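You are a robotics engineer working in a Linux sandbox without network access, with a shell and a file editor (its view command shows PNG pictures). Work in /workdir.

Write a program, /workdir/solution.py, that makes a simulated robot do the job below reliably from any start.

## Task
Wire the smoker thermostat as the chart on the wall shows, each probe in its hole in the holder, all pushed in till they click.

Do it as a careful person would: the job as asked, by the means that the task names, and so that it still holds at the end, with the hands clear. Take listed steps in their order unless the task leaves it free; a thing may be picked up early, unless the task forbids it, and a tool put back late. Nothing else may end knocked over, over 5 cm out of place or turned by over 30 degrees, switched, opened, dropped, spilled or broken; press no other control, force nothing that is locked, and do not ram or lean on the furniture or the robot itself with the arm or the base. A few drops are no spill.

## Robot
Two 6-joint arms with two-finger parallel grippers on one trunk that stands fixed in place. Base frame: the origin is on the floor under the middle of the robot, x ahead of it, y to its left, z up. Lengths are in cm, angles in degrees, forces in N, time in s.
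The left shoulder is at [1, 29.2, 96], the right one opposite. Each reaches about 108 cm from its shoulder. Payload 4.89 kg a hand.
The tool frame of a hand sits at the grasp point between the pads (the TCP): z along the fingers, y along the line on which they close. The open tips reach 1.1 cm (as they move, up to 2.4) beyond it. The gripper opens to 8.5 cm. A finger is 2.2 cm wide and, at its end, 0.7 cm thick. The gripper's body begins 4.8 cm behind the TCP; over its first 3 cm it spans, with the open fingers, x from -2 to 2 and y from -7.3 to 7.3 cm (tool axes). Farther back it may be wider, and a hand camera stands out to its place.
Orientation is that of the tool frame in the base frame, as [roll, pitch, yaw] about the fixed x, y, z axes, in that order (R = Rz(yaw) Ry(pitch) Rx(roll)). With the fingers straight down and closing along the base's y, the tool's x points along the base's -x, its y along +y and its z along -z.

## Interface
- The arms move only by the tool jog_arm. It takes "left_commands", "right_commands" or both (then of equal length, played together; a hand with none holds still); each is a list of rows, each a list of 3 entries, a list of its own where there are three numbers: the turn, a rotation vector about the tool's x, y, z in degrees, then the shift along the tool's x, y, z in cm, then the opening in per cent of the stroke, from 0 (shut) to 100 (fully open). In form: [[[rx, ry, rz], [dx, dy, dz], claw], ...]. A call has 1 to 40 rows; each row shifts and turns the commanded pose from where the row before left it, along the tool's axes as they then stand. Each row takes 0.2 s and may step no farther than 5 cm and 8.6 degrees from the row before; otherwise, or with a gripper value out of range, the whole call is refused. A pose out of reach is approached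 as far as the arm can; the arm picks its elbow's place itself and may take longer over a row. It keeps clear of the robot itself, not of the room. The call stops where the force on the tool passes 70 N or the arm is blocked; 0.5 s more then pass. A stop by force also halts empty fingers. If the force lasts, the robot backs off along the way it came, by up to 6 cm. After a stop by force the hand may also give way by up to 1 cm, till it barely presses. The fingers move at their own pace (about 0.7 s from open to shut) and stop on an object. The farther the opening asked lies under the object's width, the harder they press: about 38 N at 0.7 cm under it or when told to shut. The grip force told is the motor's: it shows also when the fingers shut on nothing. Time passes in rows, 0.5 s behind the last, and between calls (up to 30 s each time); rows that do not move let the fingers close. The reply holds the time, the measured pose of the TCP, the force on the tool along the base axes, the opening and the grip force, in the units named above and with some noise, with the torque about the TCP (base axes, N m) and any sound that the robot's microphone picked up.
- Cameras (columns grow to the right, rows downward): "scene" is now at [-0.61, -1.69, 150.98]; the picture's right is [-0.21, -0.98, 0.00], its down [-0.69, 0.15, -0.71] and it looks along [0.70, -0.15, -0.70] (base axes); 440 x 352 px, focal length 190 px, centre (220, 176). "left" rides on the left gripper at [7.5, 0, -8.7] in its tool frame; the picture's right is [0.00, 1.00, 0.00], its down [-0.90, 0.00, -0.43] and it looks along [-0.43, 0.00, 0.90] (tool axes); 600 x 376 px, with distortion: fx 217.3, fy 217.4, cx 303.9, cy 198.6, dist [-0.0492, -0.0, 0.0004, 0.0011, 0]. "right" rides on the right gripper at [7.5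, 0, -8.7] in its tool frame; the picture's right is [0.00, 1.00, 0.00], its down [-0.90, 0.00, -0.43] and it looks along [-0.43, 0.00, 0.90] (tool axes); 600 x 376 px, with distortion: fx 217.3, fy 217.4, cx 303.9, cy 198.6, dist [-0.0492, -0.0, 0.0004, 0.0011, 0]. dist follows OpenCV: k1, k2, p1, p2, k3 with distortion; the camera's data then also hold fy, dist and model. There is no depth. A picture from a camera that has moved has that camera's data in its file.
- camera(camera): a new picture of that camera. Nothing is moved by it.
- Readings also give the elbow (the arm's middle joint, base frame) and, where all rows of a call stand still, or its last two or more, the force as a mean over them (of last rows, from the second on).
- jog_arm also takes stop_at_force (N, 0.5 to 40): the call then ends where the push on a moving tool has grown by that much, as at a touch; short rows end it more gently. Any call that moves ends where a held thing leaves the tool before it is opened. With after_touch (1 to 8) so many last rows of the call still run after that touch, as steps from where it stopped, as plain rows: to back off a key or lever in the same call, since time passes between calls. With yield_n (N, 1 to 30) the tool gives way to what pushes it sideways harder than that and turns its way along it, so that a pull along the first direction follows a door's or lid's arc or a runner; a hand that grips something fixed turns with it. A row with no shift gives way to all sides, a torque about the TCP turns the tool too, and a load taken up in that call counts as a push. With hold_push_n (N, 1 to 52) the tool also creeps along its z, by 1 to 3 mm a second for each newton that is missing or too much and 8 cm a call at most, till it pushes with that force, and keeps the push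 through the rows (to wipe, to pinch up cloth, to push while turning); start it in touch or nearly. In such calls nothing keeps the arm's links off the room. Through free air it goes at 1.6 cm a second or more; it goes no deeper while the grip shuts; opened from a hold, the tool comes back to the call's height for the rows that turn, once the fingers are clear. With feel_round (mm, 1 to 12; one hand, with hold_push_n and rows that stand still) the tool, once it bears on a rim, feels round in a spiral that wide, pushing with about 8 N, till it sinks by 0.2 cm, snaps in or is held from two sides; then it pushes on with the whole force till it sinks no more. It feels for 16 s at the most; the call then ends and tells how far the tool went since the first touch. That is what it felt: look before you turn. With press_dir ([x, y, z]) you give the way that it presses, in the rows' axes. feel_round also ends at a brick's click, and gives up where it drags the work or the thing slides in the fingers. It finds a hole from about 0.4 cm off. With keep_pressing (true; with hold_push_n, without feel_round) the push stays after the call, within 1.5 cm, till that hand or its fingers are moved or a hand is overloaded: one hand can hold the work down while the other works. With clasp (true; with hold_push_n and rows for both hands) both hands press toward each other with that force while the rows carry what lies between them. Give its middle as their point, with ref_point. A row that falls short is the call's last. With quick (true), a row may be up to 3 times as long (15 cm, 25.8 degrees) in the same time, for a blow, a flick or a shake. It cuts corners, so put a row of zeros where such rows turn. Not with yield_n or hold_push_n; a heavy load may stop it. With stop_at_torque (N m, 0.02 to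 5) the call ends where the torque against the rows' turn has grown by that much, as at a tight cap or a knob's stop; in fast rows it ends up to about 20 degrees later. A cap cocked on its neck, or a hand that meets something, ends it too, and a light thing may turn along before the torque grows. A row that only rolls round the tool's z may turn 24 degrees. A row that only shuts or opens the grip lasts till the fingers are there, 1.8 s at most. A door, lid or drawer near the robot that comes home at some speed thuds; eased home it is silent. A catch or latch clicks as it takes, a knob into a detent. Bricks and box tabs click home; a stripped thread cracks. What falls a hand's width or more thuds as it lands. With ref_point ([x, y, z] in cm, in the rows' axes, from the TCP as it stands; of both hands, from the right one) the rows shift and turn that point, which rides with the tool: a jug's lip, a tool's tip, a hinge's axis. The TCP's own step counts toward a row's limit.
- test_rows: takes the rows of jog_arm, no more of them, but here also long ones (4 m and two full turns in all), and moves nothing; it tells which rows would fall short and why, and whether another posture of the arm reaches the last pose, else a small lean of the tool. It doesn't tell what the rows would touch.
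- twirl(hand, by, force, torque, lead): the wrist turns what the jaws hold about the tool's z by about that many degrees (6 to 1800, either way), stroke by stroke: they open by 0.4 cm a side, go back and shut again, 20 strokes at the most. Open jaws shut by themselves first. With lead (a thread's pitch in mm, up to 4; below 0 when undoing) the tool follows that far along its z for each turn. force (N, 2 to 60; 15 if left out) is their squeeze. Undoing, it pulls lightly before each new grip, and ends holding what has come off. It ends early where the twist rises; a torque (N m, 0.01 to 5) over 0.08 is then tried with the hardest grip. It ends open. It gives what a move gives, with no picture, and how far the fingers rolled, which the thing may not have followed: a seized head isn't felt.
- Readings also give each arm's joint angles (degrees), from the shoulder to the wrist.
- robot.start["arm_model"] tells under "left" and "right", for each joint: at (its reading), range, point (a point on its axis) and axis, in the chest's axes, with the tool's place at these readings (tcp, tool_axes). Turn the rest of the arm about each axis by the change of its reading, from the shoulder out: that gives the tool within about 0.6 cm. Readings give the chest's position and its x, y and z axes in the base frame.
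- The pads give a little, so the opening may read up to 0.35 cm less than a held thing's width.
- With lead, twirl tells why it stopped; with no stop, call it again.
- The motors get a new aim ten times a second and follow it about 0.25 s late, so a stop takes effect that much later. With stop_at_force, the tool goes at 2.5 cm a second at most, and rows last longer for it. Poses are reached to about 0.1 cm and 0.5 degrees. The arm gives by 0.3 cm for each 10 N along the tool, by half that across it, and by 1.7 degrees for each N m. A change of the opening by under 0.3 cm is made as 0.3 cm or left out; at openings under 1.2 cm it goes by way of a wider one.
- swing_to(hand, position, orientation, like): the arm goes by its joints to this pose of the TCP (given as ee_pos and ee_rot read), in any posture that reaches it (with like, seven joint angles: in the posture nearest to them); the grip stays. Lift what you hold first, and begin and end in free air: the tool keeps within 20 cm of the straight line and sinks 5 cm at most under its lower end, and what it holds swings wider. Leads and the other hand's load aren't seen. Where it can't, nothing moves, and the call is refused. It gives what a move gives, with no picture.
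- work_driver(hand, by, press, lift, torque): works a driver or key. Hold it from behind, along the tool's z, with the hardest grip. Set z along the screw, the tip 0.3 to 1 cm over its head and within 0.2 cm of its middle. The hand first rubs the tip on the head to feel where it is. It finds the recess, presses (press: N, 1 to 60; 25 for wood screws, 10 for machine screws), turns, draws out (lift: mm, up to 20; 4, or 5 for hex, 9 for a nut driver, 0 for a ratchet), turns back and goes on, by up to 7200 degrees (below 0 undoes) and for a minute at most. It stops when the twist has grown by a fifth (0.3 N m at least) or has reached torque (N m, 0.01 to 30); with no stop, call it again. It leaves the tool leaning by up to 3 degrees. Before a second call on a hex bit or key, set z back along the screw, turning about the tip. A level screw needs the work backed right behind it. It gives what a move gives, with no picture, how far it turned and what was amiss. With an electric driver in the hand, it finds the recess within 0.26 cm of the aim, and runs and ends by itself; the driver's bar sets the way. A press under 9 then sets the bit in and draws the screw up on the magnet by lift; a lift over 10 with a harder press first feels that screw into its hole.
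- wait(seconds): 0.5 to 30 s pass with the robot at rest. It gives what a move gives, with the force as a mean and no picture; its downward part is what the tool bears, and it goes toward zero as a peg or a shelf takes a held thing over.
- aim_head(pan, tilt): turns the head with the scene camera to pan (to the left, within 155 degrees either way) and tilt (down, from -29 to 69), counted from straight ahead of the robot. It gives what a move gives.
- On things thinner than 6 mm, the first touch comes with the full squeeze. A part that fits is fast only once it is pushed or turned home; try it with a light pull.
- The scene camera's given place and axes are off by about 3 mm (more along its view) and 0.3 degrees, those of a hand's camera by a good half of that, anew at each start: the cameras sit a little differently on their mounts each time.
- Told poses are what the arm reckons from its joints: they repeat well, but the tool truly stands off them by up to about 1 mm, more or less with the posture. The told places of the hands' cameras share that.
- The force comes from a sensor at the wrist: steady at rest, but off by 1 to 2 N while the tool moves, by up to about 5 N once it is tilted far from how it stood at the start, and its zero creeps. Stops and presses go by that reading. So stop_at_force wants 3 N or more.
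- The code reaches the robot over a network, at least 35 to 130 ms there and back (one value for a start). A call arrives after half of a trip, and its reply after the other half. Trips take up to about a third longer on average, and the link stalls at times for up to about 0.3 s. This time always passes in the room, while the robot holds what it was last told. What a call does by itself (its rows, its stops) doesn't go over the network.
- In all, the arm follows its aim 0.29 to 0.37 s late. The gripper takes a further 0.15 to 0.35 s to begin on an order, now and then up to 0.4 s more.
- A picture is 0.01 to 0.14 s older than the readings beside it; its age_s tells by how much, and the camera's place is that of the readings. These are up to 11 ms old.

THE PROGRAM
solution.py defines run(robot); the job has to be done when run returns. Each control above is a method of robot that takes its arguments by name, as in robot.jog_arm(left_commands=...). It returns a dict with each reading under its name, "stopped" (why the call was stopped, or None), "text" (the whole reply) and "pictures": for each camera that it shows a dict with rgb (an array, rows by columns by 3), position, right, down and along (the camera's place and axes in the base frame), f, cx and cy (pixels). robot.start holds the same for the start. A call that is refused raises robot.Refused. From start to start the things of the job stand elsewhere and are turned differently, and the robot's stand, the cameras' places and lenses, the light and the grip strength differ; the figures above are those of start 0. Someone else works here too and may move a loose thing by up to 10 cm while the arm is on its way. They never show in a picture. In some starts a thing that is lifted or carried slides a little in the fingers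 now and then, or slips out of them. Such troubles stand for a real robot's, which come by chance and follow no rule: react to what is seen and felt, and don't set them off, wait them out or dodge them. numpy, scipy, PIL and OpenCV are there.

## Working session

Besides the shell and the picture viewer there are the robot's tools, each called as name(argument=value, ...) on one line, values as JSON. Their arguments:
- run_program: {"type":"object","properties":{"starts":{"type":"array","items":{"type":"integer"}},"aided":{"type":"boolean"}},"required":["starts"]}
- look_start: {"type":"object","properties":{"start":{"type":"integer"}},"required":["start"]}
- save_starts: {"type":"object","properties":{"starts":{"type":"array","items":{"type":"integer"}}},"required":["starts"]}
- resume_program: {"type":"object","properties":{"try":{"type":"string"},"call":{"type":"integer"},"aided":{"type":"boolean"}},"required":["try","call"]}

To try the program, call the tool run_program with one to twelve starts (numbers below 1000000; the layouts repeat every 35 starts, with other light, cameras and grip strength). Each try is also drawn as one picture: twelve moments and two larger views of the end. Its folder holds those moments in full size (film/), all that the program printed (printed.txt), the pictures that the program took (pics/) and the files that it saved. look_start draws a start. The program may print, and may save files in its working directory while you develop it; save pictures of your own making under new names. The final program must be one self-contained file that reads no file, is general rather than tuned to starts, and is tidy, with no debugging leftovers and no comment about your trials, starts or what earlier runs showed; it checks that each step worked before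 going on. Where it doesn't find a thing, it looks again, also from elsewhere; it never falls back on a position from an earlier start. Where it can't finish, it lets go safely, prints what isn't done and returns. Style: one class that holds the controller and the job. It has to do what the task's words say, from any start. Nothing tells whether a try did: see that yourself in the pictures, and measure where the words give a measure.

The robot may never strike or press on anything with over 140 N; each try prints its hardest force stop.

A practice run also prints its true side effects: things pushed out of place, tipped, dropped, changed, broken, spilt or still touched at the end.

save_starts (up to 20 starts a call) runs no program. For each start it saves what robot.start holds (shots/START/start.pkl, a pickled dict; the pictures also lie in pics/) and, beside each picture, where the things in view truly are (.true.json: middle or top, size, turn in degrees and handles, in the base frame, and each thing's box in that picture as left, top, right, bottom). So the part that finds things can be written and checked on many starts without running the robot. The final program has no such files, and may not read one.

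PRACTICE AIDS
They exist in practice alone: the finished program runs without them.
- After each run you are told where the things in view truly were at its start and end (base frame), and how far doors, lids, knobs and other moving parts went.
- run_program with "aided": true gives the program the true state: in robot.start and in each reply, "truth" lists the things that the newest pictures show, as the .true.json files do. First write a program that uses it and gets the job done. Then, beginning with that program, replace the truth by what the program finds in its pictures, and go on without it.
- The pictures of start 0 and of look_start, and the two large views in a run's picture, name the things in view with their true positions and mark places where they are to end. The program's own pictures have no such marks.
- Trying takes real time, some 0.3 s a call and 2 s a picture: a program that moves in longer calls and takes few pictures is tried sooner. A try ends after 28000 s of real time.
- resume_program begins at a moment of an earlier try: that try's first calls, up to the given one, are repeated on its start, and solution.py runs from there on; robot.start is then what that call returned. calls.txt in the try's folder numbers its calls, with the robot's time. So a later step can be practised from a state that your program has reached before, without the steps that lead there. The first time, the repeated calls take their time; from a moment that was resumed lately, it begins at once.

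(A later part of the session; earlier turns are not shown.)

```bash
cd /workdir; sed -n 1,400p main.py
```

```text
"""Wire the smoker thermostat as the chart on the wall shows.

Lengths are in cm, angles in degrees, forces in N. Once the row of devices is found, all
geometry is in the bench frame: its origin lies on the bench top under the PIT socket,
x points into the sockets, y to the left and z up.
"""
from functools import partial
from itertools import product
from types import SimpleNamespace

import cv2
import numpy as np
from scipy.optimize import least_squares
from scipy.spatial.transform import Rotation


class ThermostatWiring:
    # The wall chart: each lead's thermostat socket and its other socket, in working order.
    CHART = {"blue": ("FLAT", "HOLDER C"), "red": ("PIT", "HOLDER B"), "yellow": ("POINT", "HOLDER A"),
             "white": ("FAN", "BLOWER"), "black": ("POWER", "BATTERY")}

    # The sockets: place along the row of devices, and length of the pin that each one takes.
    BARREL, JACK, PROBE = 1.0, 1.4, 5.0
    SOCKETS = {"BATTERY": (26.0, BARREL), "BLOWER": (15.8, BARREL), "POWER": (7.6, BARREL), "FAN": (3.8, BARREL),
               "PIT": (0.0, JACK), "FLAT": (-3.8, JACK), "POINT": (-7.6, JACK),
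               "HOLDER A": (-14.0, PROBE), "HOLDER B": (-18.2, PROBE), "HOLDER C": (-22.4, PROBE)}
    SOCKET_HEIGHT = 5.0
    BENCH_HEIGHT = 74.0

    # Where the two ends of a lead may wait, to the right of all sockets, as (x, y, heading).
    SIDING = (-5.5, -31.5, -25.0), (-6.5, -26.5, -10.0)

    # Fixed things to keep clear of, each as its lowest and highest corner.
    DEVICES = [((0, 21.7, 0), (9.7, 30.2, 8.5)), ((0, 11.3, 0), (12, 20.2, 12)), ((3, 13, 0), (9, 18.5, 16)),
               ((0, -10, 0), (13, 10, 12)), ((0, -24.8, 0), (9.7, -11.8, 8.5))]
    BENCH = ((-26.3, -53, -9), (20.5, 35.3, 9))
    DOORWAY = [((-199, -99, -99), (99, -56, 199)), ((-199, -99, -99), (-38, -44, 199))]
    ROOM = DOORWAY + [((21.5, -99, -99), (99, 99, 199)), ((-45, 39, 0), (22, 99, 5))]

    # The arm's thickness at twelve places from the elbow to the wrist and at the last two joints.
    ARM_RADII = np.array([7.0, *[5.2] * 8, 7.6, 8.2, 8.2, 6.0, 6.0])
    ARM_MARGIN = 1.0

    # A lead's end, measured from the middle of its handle: boot, handle and pin in a line.
    HANDLE, HANDLE_RADIUS, BOOT, BOOT_RADIUS = 1.5, 0.68, 1.0, 0.36
    CABLE_LENGTH, CABLE_RADIUS = 30.0, 0.19

    PROBE_SIGN = 0.065      # least contrast of a probe's rod against the wood
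    MAP_STEP = 1 / 6        # grid of the maps of the bench that are made from pictures

    # The gripper.
    STROKE, FINGER_REACH = 8.5, 2.46
    TILTS = 15.0, 8.0       # forward leans of the fingers with which a plug can be pushed in
    SLANTS = 0.0, -12.0, 30.0, 40.0     # further leans, to get an end out of a tight place
    GRIP_BACK = 0.25        # the pads sit this far behind the handle's middle
    CAMERA = np.array([7.5, 0.0, -8.7])
    HOVER, CARRY, CLEAR, CRUISE = 7.0, 9.0, 15.5, 21.0

    # Forces at which a move ends: in transit, at a touch, trying a probe, trying a plug, and pushing either home.
    GUARD, TOUCH, NUDGE, POKE, PUSH = 6.0, 5.0, 5.5, 9.0, 30.0

    # Where to try the pin (y, z) round a socket's place. A plug sits askew in the fingers mostly by tipping,
    # so the pin is raised and lowered by turning it about a point this far behind its tip.
    SEARCH = [(0, 0), (0, 0.27), (0, -0.27), (0, 0.52), (0.25, 0), (-0.25, 0), (0, -0.52), (0, 0.8), (0, -0.8)]
    PIVOT = 6.75

    def __init__(self, robot):
        self.robot = robot
        self.state = robot.start
        self.arms = robot.start["arm_model"]
        self.chest = np.array(robot.start["chest position"]), np.array(robot.start["chest axes"]).T
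        self.origin, self.axes = np.array([0.0, 0.0, self.BENCH_HEIGHT]), np.eye(3)
        self.aim = {hand: self.pose(hand) for hand in self.arms}
        self.opening = dict.fromkeys(self.arms, self.STROKE)
        self.camera_shift = dict.fromkeys(self.arms, 0.0)
        self.socket_shifts, self.foiled_grips = [], []
        self.working = None
        self.seated, self.doubtful = set(), set()
        self.clicked, self.latched = False, dict.fromkeys(self.SOCKETS, False)
        self.random = np.random.default_rng(0)

    # ------------------------------------------------------------------ moving

    @staticmethod
    def attitude(heading, tilt):
        """Fingers down and leaning by tilt toward the heading, with the hand camera trailing."""
        return Rotation.from_euler("yz", [180 - tilt, heading], degrees=True).as_matrix()

    @staticmethod
    def heading_of(rotation):
        return np.degrees(np.arctan2(-rotation[0, 1], rotation[1, 1]))

    @staticmethod
    def direction(heading, pitch=0.0):
        heading, pitch = np.radians([heading, pitch])
        return np.array([np.cos(heading) * np.cos(pitch), np.sin(heading) * np.cos(pitch), np.sin(pitch)])

    @staticmethod
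    def wrap(angle):
        return (angle + 180.0) % 360.0 - 180.0

    def pose(self, hand):
        turn = Rotation.from_euler("xyz", self.state[hand + "_ee_rot"], degrees=True).as_matrix()
        return (np.array(self.state[hand + "_ee_pos"]) - self.origin) @ self.axes, self.axes.T @ turn

    def jog(self, hand, steps, **options):
        """Play (turn, shift) steps with the present opening; tells whether they ran to their end."""
        claw = 100 * self.opening[hand] / self.STROKE
        rows = [[list(map(float, turn)), list(map(float, shift)), claw] for turn, shift in steps]
        for first in range(0, len(rows), 40):
            self.state = self.robot.jog_arm(**{hand + "_commands": rows[first:first + 40]}, **options)
            heard = str(self.state.get("heard"))
            self.clicked |= "snap" in heard or "click" in heard
            # A snagged cable may have loosened any plug that is in.
            if "pop" in heard or self.state["stopped"] and options in ({}, {"stop_at_force": self.GUARD}):
                self.doubtful |= self.seated
            if self.state["stopped"]:
                self.aim[hand] = self.pose(hand)
                return False
        return True

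    def move(self, hand, position, rotation=None, guard=None, step=3.0):
        """Go straight, swerving only to keep the arm off the door frame; a guard ends it at that force."""
        start, frame = self.aim[hand]
        rotation = frame if rotation is None else rotation
        turn = Rotation.from_matrix(frame.T @ rotation).as_rotvec(degrees=True)
        count = int(max(np.linalg.norm(position - start) / step, np.linalg.norm(turn) / (4 if guard else 7))) + 1
        steps, last, swerve = [], start, np.zeros(3)
        for point in np.linspace(start, position, count + 1)[1:]:
            turned = frame @ Rotation.from_rotvec(turn / count, degrees=True).as_matrix()
            posture = self.posture(hand, point + swerve, turned)
            if posture:
                lack = self.ARM_MARGIN - self.arm_clearance(posture[1], self.DOORWAY)
                swerve[1] = max(0.0, swerve[1] + np.clip(1.3 * lack, -1.5, 1.5))
            steps.append((turn / count, frame.T @ (point + swerve - last)))
            last, frame = point + swerve, turned
        if not self.jog(hand, steps, **({"stop_at_force": guard} if guard else {})):
            return False
        # The pose told scatters round the commanded one, so the aim follows it only in part.
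        reached, frame = self.pose(hand)
        miss, twist = reached - position, Rotation.from_matrix(frame @ rotation.T).as_rotvec()
        gain = 0.3 if np.linalg.norm(miss) < 0.25 and np.linalg.norm(twist) < 0.02 else 1.0
        self.aim[hand] = position + gain * miss, Rotation.from_rotvec(gain * twist).as_matrix() @ rotation
        return np.linalg.norm(miss) < 1.0 + swerve[1]

    def shift(self, hand, by, **options):
        return self.move(hand, self.aim[hand][0] + by, **options)

    def set_opening(self, hand, opening):
        if opening != self.opening[hand]:
            self.opening[hand] = opening
            self.jog(hand, [(np.zeros(3), np.zeros(3))])

    def rise(self, hand):
        """Take the hand up, and a little away from the devices, till it is over them."""
        for _ in range(4):
            x, _, z = self.aim[hand][0]
            if z > self.CLEAR - 1:
                return
            if not self.shift(hand, [np.clip(-4.5 - x, -2, 0), 0, self.CLEAR - z], guard=self.GUARD):
                self.give_way(hand)

    def give_way(self, hand):
        """Follow the pull of a cable that has caught on the hand, as far as there is room."""
        pull = np.array(self.state[hand + "_contact_force"]) @ self.axes * [1, 1, 0]
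        position, rotation = self.aim[hand]
        if np.linalg.norm(pull) > 1.5:
            position = position + 2 * pull / np.linalg.norm(pull)
            if self.hand_clearance(position, rotation, self.state[hand + "_opening"]) > 0.3:
                self.move(hand, position, guard=self.GUARD)

    def travel(self, hand, position, rotation):
        """Take the empty hand to a pose, going over the devices and with the other hand out of the way."""
        if self.working not in (None, hand):
            self.park(self.working)
        self.working = hand
        self.rise(hand)
        start, frame = self.aim[hand]
        above = np.array([position[0], position[1], max(position[2], self.CLEAR)])
        headings = self.heading_of(frame), self.heading_of(rotation)
        if np.ptp(headings) > 170:
            self.move(hand, (start + above) / 2, self.attitude(np.mean(headings), 5))
        if not self.move(hand, above, rotation):
            return False
        return above[2] == position[2] or self.move(hand, position, guard=self.TOUCH)

    def park(self, hand):
        self.rise(hand)
        place = np.array([50.0, 32.0, 107.0] if hand == "left" else [42.0, -32.0, 109.0])
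        self.move(hand, (place - self.origin) @ self.axes, self.attitude(0, 0))
        self.working = None

    # ------------------------------------------------------------------ reach and clearance

    def chain(self, hand, angles):
        """The tool's pose, and a point on each joint's axis and that axis, in the chest's frame."""
        arm = self.arms[hand]
        points, axes = np.array(arm["point"]), np.array(arm["axis"])
        turns = Rotation.from_rotvec(axes * (angles - arm["at"])[:, None], degrees=True).as_matrix()
        frame, offset = np.eye(3), np.zeros(3)
        for joint, turn in enumerate(turns):
            point = points[joint].copy()
            points[joint], axes[joint] = frame @ point + offset, frame @ axes[joint]
            offset, frame = offset + frame @ (point - turn @ point), frame @ turn
        return frame @ arm["tcp"] + offset, frame @ np.transpose(arm["tool_axes"]), points, axes

    def posture(self, hand, position, rotation):
        """Joint angles and joint places for a pose, or None if the arm doesn't reach it with ease."""
        chest, chest_axes = self.chest
        goal = (self.axes @ position + self.origin - chest) @ chest_axes
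        goal_frame = chest_axes.T @ self.axes @ rotation
        heading = self.heading_of(goal_frame)
        angles = np.array([10.0, 40.0, 0.0, 80.0, 125.0, 90.0, 10 + (heading if hand == "left" else -heading)])
        for _ in range(25):
            tool, frame, points, axes = self.chain(hand, angles)
            error = np.r_[goal - tool, 30 * Rotation.from_matrix(goal_frame @ frame.T).as_rotvec()]
            if np.linalg.norm(error) < 0.1:
                low, high = np.transpose(self.arms[hand]["range"])
                if angles[3] < 22 or np.any((low < high) & ((angles < low + 4) | (angles > high - 4))):
                    return None
                return angles, (points @ chest_axes.T + chest - self.origin) @ self.axes
            jacobian = np.vstack([np.cross(axes, tool - points).T, 30 * axes.T])
            change = np.degrees(np.linalg.solve(jacobian.T @ jacobian + 0.5 * np.eye(7), jacobian.T @ error))
            angles = angles + change * min(1.0, 20 / np.abs(change).max())
        return None

    def outline(self, z, opening):
        """Half the gripper's size along the tool's x and y at the tool's z."""
        levels, gap = [-24, -14, -8.5, -7.8, -5.5, -3, -1.4, 0.5, self.FINGER_REACH], opening / 2
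        return (np.interp(z, levels, [5, 4, 3.8, 2, 2, 1.9, 1.4, 1.1, 1.1]),
                np.interp(z, levels, [5, 4, 6.3, *[6.3 + gap / 4] * 2, gap + 3.8, gap + 1.9, gap + 1.2, gap + 0.7]))

    def hull(self, opening):
        """Points on the gripper and its camera, in the tool's frame."""
        z = np.r_[np.linspace(self.FINGER_REACH, -9, 13), -11, -14, -19, -24]
        deep, wide = self.outline(z, opening)
        sides = [np.c_[i * deep, j * wide, z] for i, j in product((-1, 0, 1), (-1, -0.5, 0, 0.5, 1))]
        return np.vstack([*sides, list(product((6, 10), (-2.5, 2.5), (-7.5, -13)))])

    @staticmethod
    def distance(points, boxes):
        """Each point's distance from the nearest box, below zero inside one."""
        low, high = np.transpose(np.array(boxes, float), (1, 0, 2))
        out = np.maximum(low - points[:, None], points[:, None] - high)
        return (np.linalg.norm(np.maximum(out, 0), axis=2) + np.minimum(out.max(2), 0)).min(1)

    def seated_plugs(self):
        return [((-4.5, y - 0.7, 4.2), (0, y + 0.7, 5.7)) for y, _ in map(self.SOCKETS.get, self.seated)]

    def hand_clearance(self, position, rotation, opening):
        points = self.hull(opening) @ rotation.T + position
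        return self.distance(points, self.DEVICES + self.ROOM + self.seated_plugs()).min()

    def arm_clearance(self, joints, boxes):
        links = np.vstack([np.linspace(joints[3], joints[4], 12), joints[5:]])
        return (self.distance(links, boxes) - self.ARM_RADII).min()

    def arm_cost(self, hand, position, rotation):
        """How strained the arm is at a pose; infinite if it is out of reach or too near the room."""
        posture = self.posture(hand, position, rotation)
        room = self.arm_clearance(posture[1], self.ROOM + self.DEVICES) if posture else 0.0
        if room < self.ARM_MARGIN + 0.3:
            return np.inf
        return max(0.0, 3.0 - room) + max(0.0, 50 - posture[0][3]) / 8

    # ------------------------------------------------------------------ pictures

    def look(self, hand):
        """A picture of the hand's camera, with the camera's and the tool's pose in the bench frame."""
        picture = self.robot.camera(camera=hand)["pictures"][hand]
        return SimpleNamespace(
            log=np.log(cv2.GaussianBlur(picture["rgb"].astype(np.float32), (0, 0), 0.7) + 6),
            eye=(picture["position"] - self.origin) @ self.axes + self.camera_shift[hand] * self.pose(hand)[1][:, 1],
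            frame=np.array([picture["right"], picture["down"], picture["along"]]) @ self.axes,
            lens=np.array([[picture["f"], 0, picture["cx"]], [0, picture.get("fy", picture["f"]), picture["cy"]],
                           [0, 0, 1.0]]),
            dist=np.array(picture.get("dist", np.zeros(5)), float), tool=self.pose(hand),
            opening=self.state[hand + "_opening"])

    @staticmethod
    def project(view, points):
        x, y, z = np.moveaxis((points - view.eye) @ view.frame.T, -1, 0)
        x, y = x / np.maximum(z, 1e-3), y / np.maximum(z, 1e-3)
        k1, k2, p1, p2, k3 = view.dist
        r = np.minimum(x * x + y * y, 5.0)
        scale = 1 + r * (k1 + r * (k2 + r * k3))
        x, y = x * scale + 2 * p1 * x * y + p2 * (r + 2 * x * x), y * scale + p1 * (r + 2 * y * y) + 2 * p2 * x * y
        return x * view.lens[0, 0] + view.lens[0, 2], y * view.lens[1, 1] + view.lens[1, 2]

    @staticmethod
    def rays(view, u, v):
        flat = cv2.undistortPoints(np.c_[u, v].astype(float)[:, None], view.lens, view.dist)[:, 0]
        rays = np.c_[flat, np.ones(len(flat))] @ view.frame
        return rays / np.linalg.norm(rays, axis=1, keepdims=True)

    def sample(self, view, layer, points):
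        """A picture layer's values at a two-dimensional array of points."""
        u, v = self.project(view, points)
        return cv2.remap(layer, u.astype(np.float32), v.astype(np.float32), cv2.INTER_LINEAR)

    def visible(self, view, points):
        """Which points lie in the picture and not behind the gripper."""
        u, v = self.project(view, points)
        seen = (u > 1) & (v > 1) & (u < view.log.shape[1] - 2) & (v < view.log.shape[0] - 2)
        position, rotation = view.tool
        eye, sight = (view.eye - position) @ rotation, (points - view.eye) @ rotation
        for plane in (2.0, 1.1, 0.0, -1.1):
            share = (plane - eye[0]) / np.minimum(sight[..., 0], -1e-6)
            y, z = np.abs(eye[1] + share * sight[..., 1]), eye[2] + share * sight[..., 2]
            deep, wide = self.outline(z, view.opening)
            gap = (y < view.opening / 2 - 0.25) & (z > -3.6)
            seen &= (share > 1) | (z > self.FINGER_REACH + 0.3) | (y > wide + 0.4) | (deep < plane) | gap
        return seen

    @staticmethod
    def raster(x, y, z):
        return np.squeeze(np.stack(np.meshgrid(x, y, z, indexing="ij"), -1))

    def centre_camera(self, hand, view):
        """Correct the camera's sideways place on the hand, so that the two fingers mirror each other."""
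        position, rotation = view.tool
        fingers = self.raster(1.1, np.linspace(-8, 8, 801), np.arange(-3, 1.3, 0.1)) @ rotation.T + position
        light = self.sample(view, view.log[..., 1], fingers)
        edges = np.gradient(np.minimum(light, np.percentile(light, 10) + 1.2), axis=0)
        steps = np.arange(-60, 61)
        shift = -0.01 * steps[np.argmin([np.sum(edges * np.roll(edges[::-1], step, 0)) for step in steps])]
        self.camera_shift[hand] += shift
        view.eye = view.eye + shift * rotation[:, 1]
        return view

    def open_bench(self, view, screens):
        """The pixels that show the bench top or what is on it, rather than the gripper or one of the screens."""
        rows, columns = np.indices(view.log.shape[:2])
        rays = self.rays(view, columns.ravel(), rows.ravel())
        points = view.eye + rays * (view.eye[2] - self.HANDLE_RADIUS) / np.maximum(-rays[:, 2:], 1e-3)
        seen = self.visible(view, points) & (self.distance(points, [self.BENCH]) < 0)
        for low, high in screens:
            planes = (np.array([np.subtract(low, 0.25), np.add(high, 0.25)])[:, None] - view.eye) / (rays + 1e-9)
            seen &= planes.min(0).max(1) > planes.max(0).min(1)
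        return seen.reshape(rows.shape).astype(np.float32)

    def classify(self, view, with_seated=False):
        """Add to the view how much each pixel looks like each lead, judged against the wood round it."""
        view.bench = self.open_bench(view, self.DEVICES + ([] if with_seated else self.seated_plugs()))
        red, green, blue = np.moveaxis(view.log, -1, 0)
        features = np.dstack([red - green, blue - green, view.log.max(2)])
        off = features - np.median(features[view.bench > 0], axis=0)
        wood = view.bench * (np.abs(off[..., 0]) < 0.09) * (np.abs(off[..., 1] + 0.03) < 0.15) * (off[..., 2] > -1.5)
        near = cv2.GaussianBlur(off * wood[..., None], (0, 0), 9) / (cv2.GaussianBlur(wood, (0, 0), 9) + 1e-4)[..., None]
        a, b, light = np.moveaxis(off - near, -1, 0)

        def ramp(value, low, high):
            return np.clip((value - low) / (high - low), 0, 1).astype(np.float32) * view.bench

        plain = ramp(a, -0.45, -0.33) * ramp(a, 0.2, 0.08) * ramp(b, 0.68, 0.54) * ramp(b, -0.25, -0.1)
        view.grey = np.clip(b, -0.1, 0.4).astype(np.float32) * plain
        view.dark = plain * ramp(light, -0.3, -0.75)
        sheen = ramp(b - a, 0.28, 0.4) * cv2.morphologyEx(view.dark, cv2.MORPH_CLOSE, np.ones((9, 9)))
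        # Unless it is sharpened, a thin blue cable blurs with the wood into the hue of a white one.
        sharp = b + 2 * (b - cv2.GaussianBlur(b, (0, 0), 1.5))
        view.paint = {"red": ramp(a, 0.12, 0.5), "blue": ramp(sharp, 0.45, 0.7), "yellow": ramp(b, -0.1, -0.42),
                      "white": plain * ramp(b - a, 0.14, 0.42) * ramp(light, -0.35, -0.12),
                      "black": np.maximum(view.dark * ramp(b - a, 0.03, 0.25), sheen)}
        view.clutter = np.max(list(view.paint.values()), axis=0)
        return view

    @staticmethod
    def foreign(view, colour):
        """How much each pixel looks like a coloured lead other than this one."""
        return np.max([view.paint[other] for other in ("red", "blue", "yellow") if other != colour], axis=0)

    def unveiled(self, view, colour):
        """A colour's layer, filled in from round about where another lead hides what is under it."""
        bare = 1 - cv2.dilate((self.foreign(view, colour) > 0.4).astype(np.float32), np.ones((3, 3)))
        around = cv2.GaussianBlur(view.paint[colour] * bare, (0, 0), 3) / (cv2.GaussianBlur(bare, (0, 0), 3) + 1e-2)
        return np.where(bare > 0, view.paint[colour], around)

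    # ------------------------------------------------------------------ finding the sockets

    def find_battery(self, view):
        """The middle of the green battery's lower front edge, or None."""
        red, green, blue = np.moveaxis(view.log, -1, 0)
        # The camera's colour cast is taken from the wood, which makes up the warmest part of the picture.
        lit = green > np.median(green) - 1.0
        wood = lit & (red - blue > np.percentile((red - blue)[lit], 65))
        cool, warm = (hue - np.median(hue[wood]) for hue in (green - red, green - blue))
        mask = (lit & (cool > 0.19) & (warm > -0.22)).astype(np.uint8)
        count, labels, stats, _ = cv2.connectedComponentsWithStats(cv2.morphologyEx(mask, cv2.MORPH_OPEN, np.ones((3, 3))))
        blobs = [labels == label for label in range(1, count) if stats[label, cv2.CC_STAT_AREA] > 150]
        for blob in sorted(blobs, key=lambda blob: -np.mean(cool[blob])):
            rays = self.rays(view, *np.nonzero(blob)[::-1])
            if rays[:, 2].max() > -0.1:
                continue
            foot, top = (view.eye + rays * (height - view.eye[2]) / rays[:, 2:] for height in (0.0, 8.5))
            front, back = np.percentile(foot[:, 0], 0.5), np.percentile(top[:, 0], 99.5)
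            right, left = np.percentile(foot[foot[:, 0] < front + 2, 1], [1, 99])
            if 6.0 < left - right < 11 and 5.0 < back - front < 13:
                return np.array([front, (left + right) / 2, 0.0])
        return None
```

```bash
cd /workdir; sed -n 400,760p main.py
```

```text
    def find_holes(self, view):
        """Rays to the dark round spots on the device fronts."""
        scale = 20
        face = self.raster(0.0, np.arange(-30, 34, 1 / scale), self.SOCKET_HEIGHT + np.arange(-3.5, 3.5, 1 / scale))
        light = cv2.GaussianBlur(self.sample(view, view.log[..., 1], face), (0, 0), 0.1 * scale)
        turns = np.radians(np.arange(0, 360, 30))
        ring = [np.roll(light, np.round(0.7 * scale * np.array([np.cos(t), np.sin(t)])).astype(int), (0, 1)) for t in turns]
        spot = np.min(ring, axis=0) - light - (np.max(ring, axis=0) - np.min(ring, axis=0)) / 2
        clear = cv2.erode(self.visible(view, face).astype(np.uint8), np.ones((19, 19)), borderValue=0)
        holes = []
        for i, j in np.argwhere((spot == cv2.dilate(spot, np.ones((21, 21)))) & (spot > 0.08) & (clear > 0)):
            patch = np.s_[i - 9:i + 10, j - 9:j + 10]
            depth = light[patch].max() - light[patch]
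            weight = np.maximum(depth - depth[9, 9] / 2, 0)
            holes.append(np.tensordot(weight, face[patch]) / weight.sum() - view.eye)
        return np.reshape([hole / np.linalg.norm(hole) for hole in holes], (-1, 3))

    def socket_place(self, name):
        return np.array([0.0, self.SOCKETS[name][0], self.SOCKET_HEIGHT])

    def anchors(self, colour):
        """The places of the sockets that a lead is already in."""
        return [self.socket_place(name) for name in self.CHART[colour] if name in self.seated]

    def fit_sockets(self, views):
        """Shift and turn of the row of sockets that explain the holes in the views, or None."""
        sockets = np.array([self.socket_place(name) for name in self.SOCKETS])
        found = [(view.eye, ray) for view in views for ray in self.find_holes(view)]
        if len(found) < 6:
            return None
        eyes, rays = map(np.array, zip(*found))

        def misses(guess):
            turn = Rotation.from_euler("z", guess[3], degrees=True).as_matrix()
            along = rays @ turn
            start = (eyes - guess[:3]) @ turn
            gaps = (start - along * start[:, :1] / along[:, :1])[:, None, 1:] - sockets[:, 1:]
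            return gaps[np.arange(len(gaps)), np.linalg.norm(gaps, axis=2).argmin(1)]

        guess = min(((0.3 * x, 0.3 * y, 0, 0) for x, y in product(range(-8, 9), range(-6, 7))),
                    key=lambda guess: np.minimum(np.linalg.norm(misses(guess), axis=1), 0.7).sum())
        guess = least_squares(lambda guess: misses(guess).ravel(), guess, loss="cauchy", f_scale=0.08).x
        matched = np.linalg.norm(misses(guess), axis=1) < 0.2
        return guess if matched.sum() >= 6 and abs(guess[2]) < 0.8 else None

    def socket_views(self, hand, back):
        self.set_opening(hand, self.STROKE)
        for y in (21.0, 6.0) if hand == "left" else (-2.0, -16.0):
            if self.travel(hand, np.array([-back, y, 10.5]), self.attitude(0, 28)):
                yield self.centre_camera(hand, self.look(hand))

    def reframe(self, change):
        """Shift the bench frame by x and y and turn it by the last entry of the change."""
        self.origin = self.origin + self.axes @ [change[0], change[1], 0]
        self.axes = self.axes @ Rotation.from_euler("z", change[-1], degrees=True).as_matrix()
        self.aim = {hand: self.pose(hand) for hand in self.arms}

    def locate(self):
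        """Set the bench frame: roughly by the green battery, then by the sockets themselves."""
        for x, y in ((58, 8), (54, 22), (54, -4), (45, 10)):
            self.travel("left", np.array([x, y, self.BENCH_HEIGHT + 27]) - self.origin, self.attitude(0, 25))
            battery = self.find_battery(self.look("left"))
            if battery is None:
                continue
            self.reframe(battery - [0, self.SOCKETS["BATTERY"][0], 0])
            fit = self.fit_sockets(self.socket_views("left", 11.0))
            if fit is None:
                continue
            self.reframe(fit)
            # The other hand's camera errs in its own way, so the mean of the two is the better guess.
            fit = self.fit_sockets(self.socket_views("right", 9.0))
            if fit is not None:
                self.reframe(fit / 2)
            return
        raise RuntimeError("the sockets were not found")

    # ------------------------------------------------------------------ finding the ends of a lead

    def bench_map(self, centre, reach, height):
        """A grid of points at a height over the bench that takes in all within reach of the centre."""
        x = np.arange(max(centre[0] - reach - 4, -33), min(centre[0] + reach + 4, 21), self.MAP_STEP)
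        y = np.arange(max(centre[1] - reach - 4, -56), min(centre[1] + reach + 4, 46), self.MAP_STEP)
        return self.raster(x, y, height)

    def band(self, heading, first, last, inner, outer):
        """A filter for a bench map: the mean over a strip on either side of a line with that heading."""
        dx, dy = np.mgrid[-24:25, -24:25] * self.MAP_STEP
        cos, sin, _ = self.direction(heading)
        along, across = dx * cos + dy * sin, np.abs(dy * cos - dx * sin)
        inside = (along > first) & (along < last) & (across >= inner) & (across < outer)
        return inside / inside.sum()

    def peaks(self, bench, scores, centre, reach, least):
        """Cells of a bench map where scores, given for every ten degrees, peak; with the heading, best first."""
        best, flat = np.max(scores, axis=0), bench.reshape(-1, 3)
        free = (self.distance(flat, self.DEVICES) > 0.3) & (np.linalg.norm(flat[:, :2] - centre[:2], axis=1) < reach)
        best *= (free & (self.distance(flat, [self.BENCH]) < 0)).reshape(best.shape)
        cells = map(tuple, np.argwhere((best == cv2.dilate(best, np.ones((13, 13)))) & (best > least)))
        headings = self.wrap(10.0 * np.argmax(scores, axis=0))
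        return [(cell, headings[cell]) for cell in sorted(cells, key=lambda cell: -best[cell])]

    def spot_ends(self, view, colour, centre, reach):
        """Rough places and headings of that colour's handles within reach of the centre."""
        bench = self.bench_map(centre, reach, self.HANDLE_RADIUS)
        paint, dark = (self.sample(view, layer, bench) for layer in (self.unveiled(view, colour), view.dark))
        scores = []
        for heading in range(0, 360, 10):
            band = partial(self.band, heading)
            body = (band(-1.4, 1.4, 0, 0.55) - 0.8 * band(-1.4, 1.4, 0.95, 1.4) - 0.25 * band(1.9, 3.0, 0, 0.5)
                    + 0.15 * band(-3.8, -2.7, 0, 0.25))
            boot = 0.3 * band(-2.4, -1.6, 0, 0.3) - 0.15 * band(1.6, 2.4, 0, 0.3)
            scores.append(cv2.filter2D(paint, -1, body) + cv2.filter2D(dark, -1, boot))
        return [SimpleNamespace(colour=colour, place=bench[cell], heading=heading, pitch=0.0)
                for cell, heading in self.peaks(bench, scores, centre, reach, 0.45)[:4]]

    def cover(self, eye, rays, place, axis, blur):
        """How far the handle, the boot and the start of the cable each fill the pixels with these rays."""
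        cos = rays @ axis
        sin = np.sqrt(np.maximum(1 - cos ** 2, 1e-4))
        across = np.abs(np.cross(rays, axis) @ (eye - place)) / sin
        along = ((eye - place) @ axis - cos * (rays @ (eye - place))) / sin

        def rod(first, last, radius):
            cap = np.abs(cos) * np.sqrt(np.maximum(radius ** 2 - across ** 2, 1e-3))
            past = np.abs(along - sin * (first + last) / 2) - sin * (last - first) / 2 - cap
            return (1 - np.tanh((across - radius) / blur)) * (1 - np.tanh(past / blur)) / 4

        rear = -self.HANDLE - self.BOOT
        handle, boot = rod(-self.HANDLE, self.HANDLE, self.HANDLE_RADIUS), rod(rear, -self.HANDLE, self.BOOT_RADIUS)
        cable = rod(rear - 0.8, rear, self.CABLE_RADIUS)
        if (eye - place) @ axis < -self.HANDLE:
            return handle * (1 - boot) * (1 - cable), boot * (1 - cable), cable
        return handle, boot * (1 - handle), cable * (1 - boot) * (1 - handle)

    def refine(self, end, views):
        """Fit the end's outline to the views; with one view it is taken to lie flat."""
        patches = []
        for view in views:
            depth = np.linalg.norm(end.place - view.eye)
            (u, v), radius = self.project(view, end.place), int(4.0 * view.lens[0, 0] / depth)
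            rows, columns = np.mgrid[-radius:radius + 1, -radius:radius + 1].reshape(2, -1) + [[int(v)], [int(u)]]
            rays = self.rays(view, columns, rows)
            wanted = np.sum(self.cover(view.eye, rays, end.place, self.direction(end.heading), 0.45), axis=0) > 0.03
            wanted &= view.bench[rows.clip(0, len(view.bench) - 1), columns.clip(0, len(view.bench.T) - 1)] > 0
            pixels = rows[wanted], columns[wanted]
            patches.append((view.eye, rays[wanted], self.unveiled(view, end.colour)[pixels], view.dark[pixels],
                            1.2 * depth / view.lens[0, 0]))
        stiffness = 100.0 if len(views) == 1 else 0.5

        def misfit(guess):
            errors = [stiffness * np.array([4 * (guess[2] - self.HANDLE_RADIUS), guess[4] / 4])]
            for eye, rays, paint, dark, blur in patches:
                handle, boot, cable = self.cover(eye, rays, guess[:3], self.direction(*guess[3:]), blur)
                if end.colour == "black":
                    errors.append(handle + boot + cable - paint)
                else:
                    errors += [handle + cable - paint, 0.5 * (boot - dark) * (1 - handle)]
            return np.concatenate(errors)

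        fit = least_squares(misfit, [*end.place, end.heading, end.pitch], x_scale=[1, 1, 1, 20, 20], max_nfev=20).x
        match = 1.0
        for eye, rays, paint, _, blur in patches:
            handle, boot, cable = self.cover(eye, rays, fit[:3], self.direction(*fit[3:]), blur)
            inside, outside = handle > 0.7, handle + boot + cable < 0.05
            match = min(match, paint[inside].mean() - paint[outside].mean() if inside.sum() > 40 and outside.any() else 0.0)
        if len(views) == 1:
            fit[2], fit[4] = self.HANDLE_RADIUS, 0.0
        end = SimpleNamespace(colour=end.colour, place=fit[:3], heading=self.wrap(fit[3]), pitch=fit[4], match=match)
        end.long_pin = self.long_pin(views[-1], end)
        return end

    def long_pin(self, view, end):
        """How clearly a probe's thin grey rod stands out ahead of the handle."""
        along, across = np.linspace(3.2, 6.0, 12)[:, None, None], np.array([-0.6, 0.0, 0.6])[:, None]
        best = 0.0
        for heading in end.heading + np.arange(-8, 9):
            points = end.place + along * self.direction(heading, end.pitch) + across * self.direction(heading + 90)
            right, middle, left = self.sample(view, view.grey, points).T
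            best = max(best, np.percentile(middle - np.minimum(left, right), 30))
        return best

    def find_ends(self, views, colour, centre, reach):
        ends = []
        for end in self.spot_ends(views[-1], colour, centre, reach):
            end = self.refine(end, views)
            if end.match > 0.5 and all(np.linalg.norm(end.place - other.place) > 1.2 for other in ends):
                ends.append(end)
        return sorted(ends, key=lambda end: -end.match)

    def spot_cable(self, view, end):
        """Places on an end's cable, each with the cable's heading and how far behind the end it lies."""
        bench = self.bench_map(end.place, 16, self.CABLE_RADIUS)
        layer = np.maximum(self.unveiled(view, end.colour), view.dark * (end.colour == "black"))
        paint = self.sample(view, layer, bench)
        # The way from the boot is measured along the cable; where that doesn't show, it counts fivefold.
        rear = self.HANDLE + self.BOOT
        behind = rear + 5 * np.linalg.norm((bench - end.place + rear * self.direction(end.heading))[..., :2], axis=2)
        stride = 1.1 * self.MAP_STEP * np.clip(5 - 12 * paint, 1, 5)
        for _ in range(100):
            behind = np.minimum(behind, cv2.erode(behind, np.ones((3, 3))) + stride)
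        spaced = (behind < 17) & (behind % 2 < 0.4) & (np.linalg.norm(bench - end.place, axis=2) > rear + 1.2)
        scores = [spaced * cv2.filter2D(paint, -1, self.band(turn, -1, 1, 0, 0.2) - self.band(turn, -1, 1, 0.4, 0.8))
                  for turn in range(0, 180, 10)]
        return [(bench[cell], heading, behind[cell]) for cell, heading in self.peaks(bench, scores, end.place, 16, 0.25)]

    def survey(self, hand, x, y):
        self.travel(hand, np.array([x, y, self.CRUISE]), self.attitude(0, 3))
        return self.classify(self.look(hand))

    def look_down(self, hand, place):
        """A picture from straight above a place, in which cables that hang show where they are."""
        eye = np.array([min(place[0], -5.0), place[1], self.CRUISE + 7])
        poses = [(eye - rotation @ self.CAMERA, rotation) for rotation in (self.attitude(turn, 5) for turn in (0, 90, -90))]
        costs = [self.arm_cost(hand, *pose) + 9 * (pose[0][0] > 0) for pose in poses]
        self.travel(hand, *poses[np.argmin(np.add(costs, [0, 1, 1]))])
        return self.look(hand)

    def nearer_hand(self, y):
        return "left" if y + self.origin[1] > -4 else "right"

    def search(self, colour, count, failures):
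        """Look from one place after another till that many loose ends of the lead are in view."""
        middle = np.mean([self.SOCKETS[name][0] for name in self.CHART[colour]])
        best = None, []
        for x, y in np.roll([(-12, 0), (-3, -14), (-17, 13), (-17, -8), (-3, 20)], failures // 3 * 2, axis=0):
            y = np.clip(middle + y, -26, 34)
            view = self.survey(self.nearer_hand(y), x, y)
            ends = self.find_ends([view], colour, np.array([x, y]), 34)[:count]
            best = max(best, (view, ends), key=lambda found: len(found[1]))
            if len(ends) == count:
                break
        return best

    # ------------------------------------------------------------------ choosing a grip

    def share(self, view, layer, place, heading, along, across):
        """A picture layer's mean over a patch of bench that is given along and across a heading."""
        points = (np.array([place[0], place[1], 0.4]) + np.reshape(along, (-1, 1, 1)) * self.direction(heading)
                  + np.reshape(across, (-1, 1)) * self.direction(heading + 90))
        return np.mean(self.sample(view, layer, points))

    def grips(self, view, end):
        """Ways to take an end by its handle or cable, each with what speaks against it.

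        The fingers come down at entry, along the end's axis, and slide from there to their place:
        that sweeps aside a loose cable which crosses the handle. A wired one would stay caught between them.
        Fingers that lean far go in along their own axis, and so reach under plugs that are in.
        """
        handle = end.place - self.GRIP_BACK * self.direction(end.heading, end.pitch)
        holds = [(handle, end.heading, 0.0, skew, 0.0) for skew in (0, -15, 15, -40, 40, -60, 60)]
        holds += [(handle, end.heading, 0.0, 0, entry) for entry in (-2.5, -4.5, 3.0)]
        holds += [(*spot, skew, 0.0) for spot in self.spot_cable(view, end) for skew in (0, -45, 45)]
        pad, foreign = np.linspace(-1.3, 1.3, 11), self.foreign(view, end.colour)
        wired = np.max([view.paint[colour] * (colour != end.colour and bool(self.anchors(colour)))
                        for colour in self.CHART], axis=0)
        for (place, heading, behind, skew, entry), opening in product(holds, (2.2, 3.0, 4.2, 5.0)):
            if not 2.2 + abs(skew) / 22 * (not behind) <= opening <= 3.0 + abs(skew) / 30:
                continue
            share, gap = partial(self.share, view, place=place, heading=heading + skew), opening / 2
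            reach = self.CABLE_RADIUS if behind else self.HANDLE_RADIUS
            swept = np.linspace(min(reach + 0.35 + abs(skew) / 40, gap), gap + 0.9, 6)
            trouble = (20 * share(view.clutter, along=pad + entry, across=np.r_[-swept, swept])
                       + 10 * share(view.clutter, along=pad, across=np.r_[-swept, swept])
                       + 20 * share(foreign, along=pad + entry, across=np.linspace(-1, 1, 9))
                       + min(15, 150 * share(wired, along=pad, across=np.linspace(-gap, gap, 13)))
                       + abs(skew) / 15 + abs(entry) / 4 + 0.5 * abs(opening - 3))
            for flip, tilt in product((0, 180), [3.0] if behind else self.TILTS + self.SLANTS):
                pitch = 0.0 if behind else -end.pitch if flip else end.pitch
                rotation = self.attitude(heading + skew + flip, tilt + pitch)
                lowest = np.abs(rotation[2]) @ [1.1, gap + 0.7, self.FINGER_REACH]
                depth = max((place[2] - lowest - 0.06) / rotation[2, 2], 1.6)
                way_in = entry * self.direction(heading) if entry or tilt < 25 else -6 * rotation[:, 2]
                direct = not (behind or flip) and tilt in self.TILTS and abs(skew) < 20 and abs(pitch) < 30
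                detour = 0 if direct else 8 + (2 + 0.25 * behind if behind else flip / 180)
                yield SimpleNamespace(
                    end=end, place=place, behind=behind, flip=flip, tilt=tilt, pitch=pitch, opening=opening, direct=direct,
                    heading=self.wrap(heading + skew + flip), rotation=rotation, position=place - depth * rotation[:, 2],
                    entry=way_in, cost=trouble + detour + abs(tilt - self.TILTS[0]) / 12)

    def times_foiled(self, grip):
        """How often the fingers have already come down in just this way and got no hold."""
        return sum(grip.opening == other.opening and abs(self.wrap(grip.heading - other.heading)) < 8
                   and np.linalg.norm(grip.place + grip.entry - other.place - other.entry) < 0.8
                   for other in self.foiled_grips)

    def plan(self, view, choices, daring, hands):
        """The best grip for any of the (end, socket, cost) choices that an arm can carry out, or None."""
        options = []
        for end, socket, cost in choices:
            for grip in self.grips(view, end):
                grip.socket = socket
                grip.cost += cost / (1 + daring) + daring * self.random.random() + 4 * self.times_foiled(grip)
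                options.append(grip)
        at_socket = {(hand, socket, tilt): self.arm_cost(hand, *self.seat_pose(socket, tilt))
                     for hand, (_, socket, _), tilt in product(hands, choices, self.TILTS)}
        best = None
        for grip in sorted(options, key=lambda grip: grip.cost):
            if best and grip.cost >= best.cost:
                break
            path = [grip.position + grip.entry + [0, 0, height] for height in np.linspace(0, self.HOVER, 4)]
            room = min(self.hand_clearance(position, grip.rotation, grip.opening) for position in [grip.position, *path])
            if room < 0.3:
                continue
            for hand in hands:
                cost = grip.cost + max(0.0, 1.0 - room) + 0.7 * (hand != self.working)
                cost += max(self.arm_cost(hand, grip.position + [0, 0, height], grip.rotation) for height in (0, 13))
                direct = grip.direct and np.isfinite(at_socket[hand, grip.socket, grip.tilt])
                cost += at_socket[hand, grip.socket, grip.tilt] if direct else 8 * grip.direct
                if cost < (best.cost if best else np.inf):
                    best = SimpleNamespace(**{**vars(grip), "hand": hand, "cost": cost, "direct": direct})
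        return best

    def choices(self, ends, sockets):
        """Each end with its socket and a cost: for a long way, and for laying its cable over the other end."""
        if len(sockets) == 1:
            pairs = product(ends, sockets)
        elif self.SOCKETS[sockets[1]][1] != self.PROBE:
            pairs = zip(sorted(ends, key=lambda end: end.place[1]), sockets)
        elif len(ends) == 2:
            pairs = zip(sorted(ends, key=lambda end: end.long_pin), sockets)
        else:
            pairs = [(end, sockets[int(end.long_pin > self.PROBE_SIGN)]) for end in ends]
        choices, pairs = [], list(pairs)
        for end, socket in pairs:
            y, goal, gap = end.place[1], self.SOCKETS[socket][0], np.inf
            for other, other_socket in pairs:
                if other is not end:
                    tip = other.place + (self.HANDLE + self.SOCKETS[other_socket][1]) * self.direction(other.heading)
                    gap = np.min(np.sign(y - other.place[1]) * (goal - np.array([other.place[1], tip[1]])))
            choices.append((end, socket, abs(goal - y) / 10 + 1.5 * np.clip(6 - gap, 0, 15)))
        return choices

    # ------------------------------------------------------------------ handling

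    def holding(self, hand):
        return 1.2 < self.state[hand + "_opening"] < 1.55

    def find_again(self, view, end, reach):
        """The end in another view, or None."""
        ends = self.find_ends([view], end.colour, end.place, reach)
        return min(ends, key=lambda seen: np.linalg.norm(seen.place - end.place), default=None)

    def approach(self, view, end, socket, grip, daring):
        """Choose the grip anew from straight above, then hover over it and check it; gives that grip or None."""
        hand, place = (grip.hand, grip.place) if grip else (self.nearer_hand(end.place[1]), end.place)
        above = self.classify(self.look_down(hand, place))
        seen = self.find_again(above, end, 2.0)
        better = seen and self.plan(above, [(seen, socket, 0.0)], daring, list(self.arms))
        if better:
            view, end, grip = above, seen, better
        if not self.hover(grip):
            return None
        checked = self.check_grip(view, self.classify(self.look(grip.hand)), grip, daring)
        # An end that is half hidden may never pass the check, so after some failures the fingers try it anyway.
        grip = checked or (grip if daring else None)
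        if grip:
            ahead = np.arange(2.2, self.SOCKETS[socket][1] + 2.0, 0.3)
            grip.covered = any(self.share(view, view.clutter, end.place, end.heading, along, [-0.9, -0.7, 0.7, 0.9]) > 0.3
                               for along in ahead)
        return grip
```

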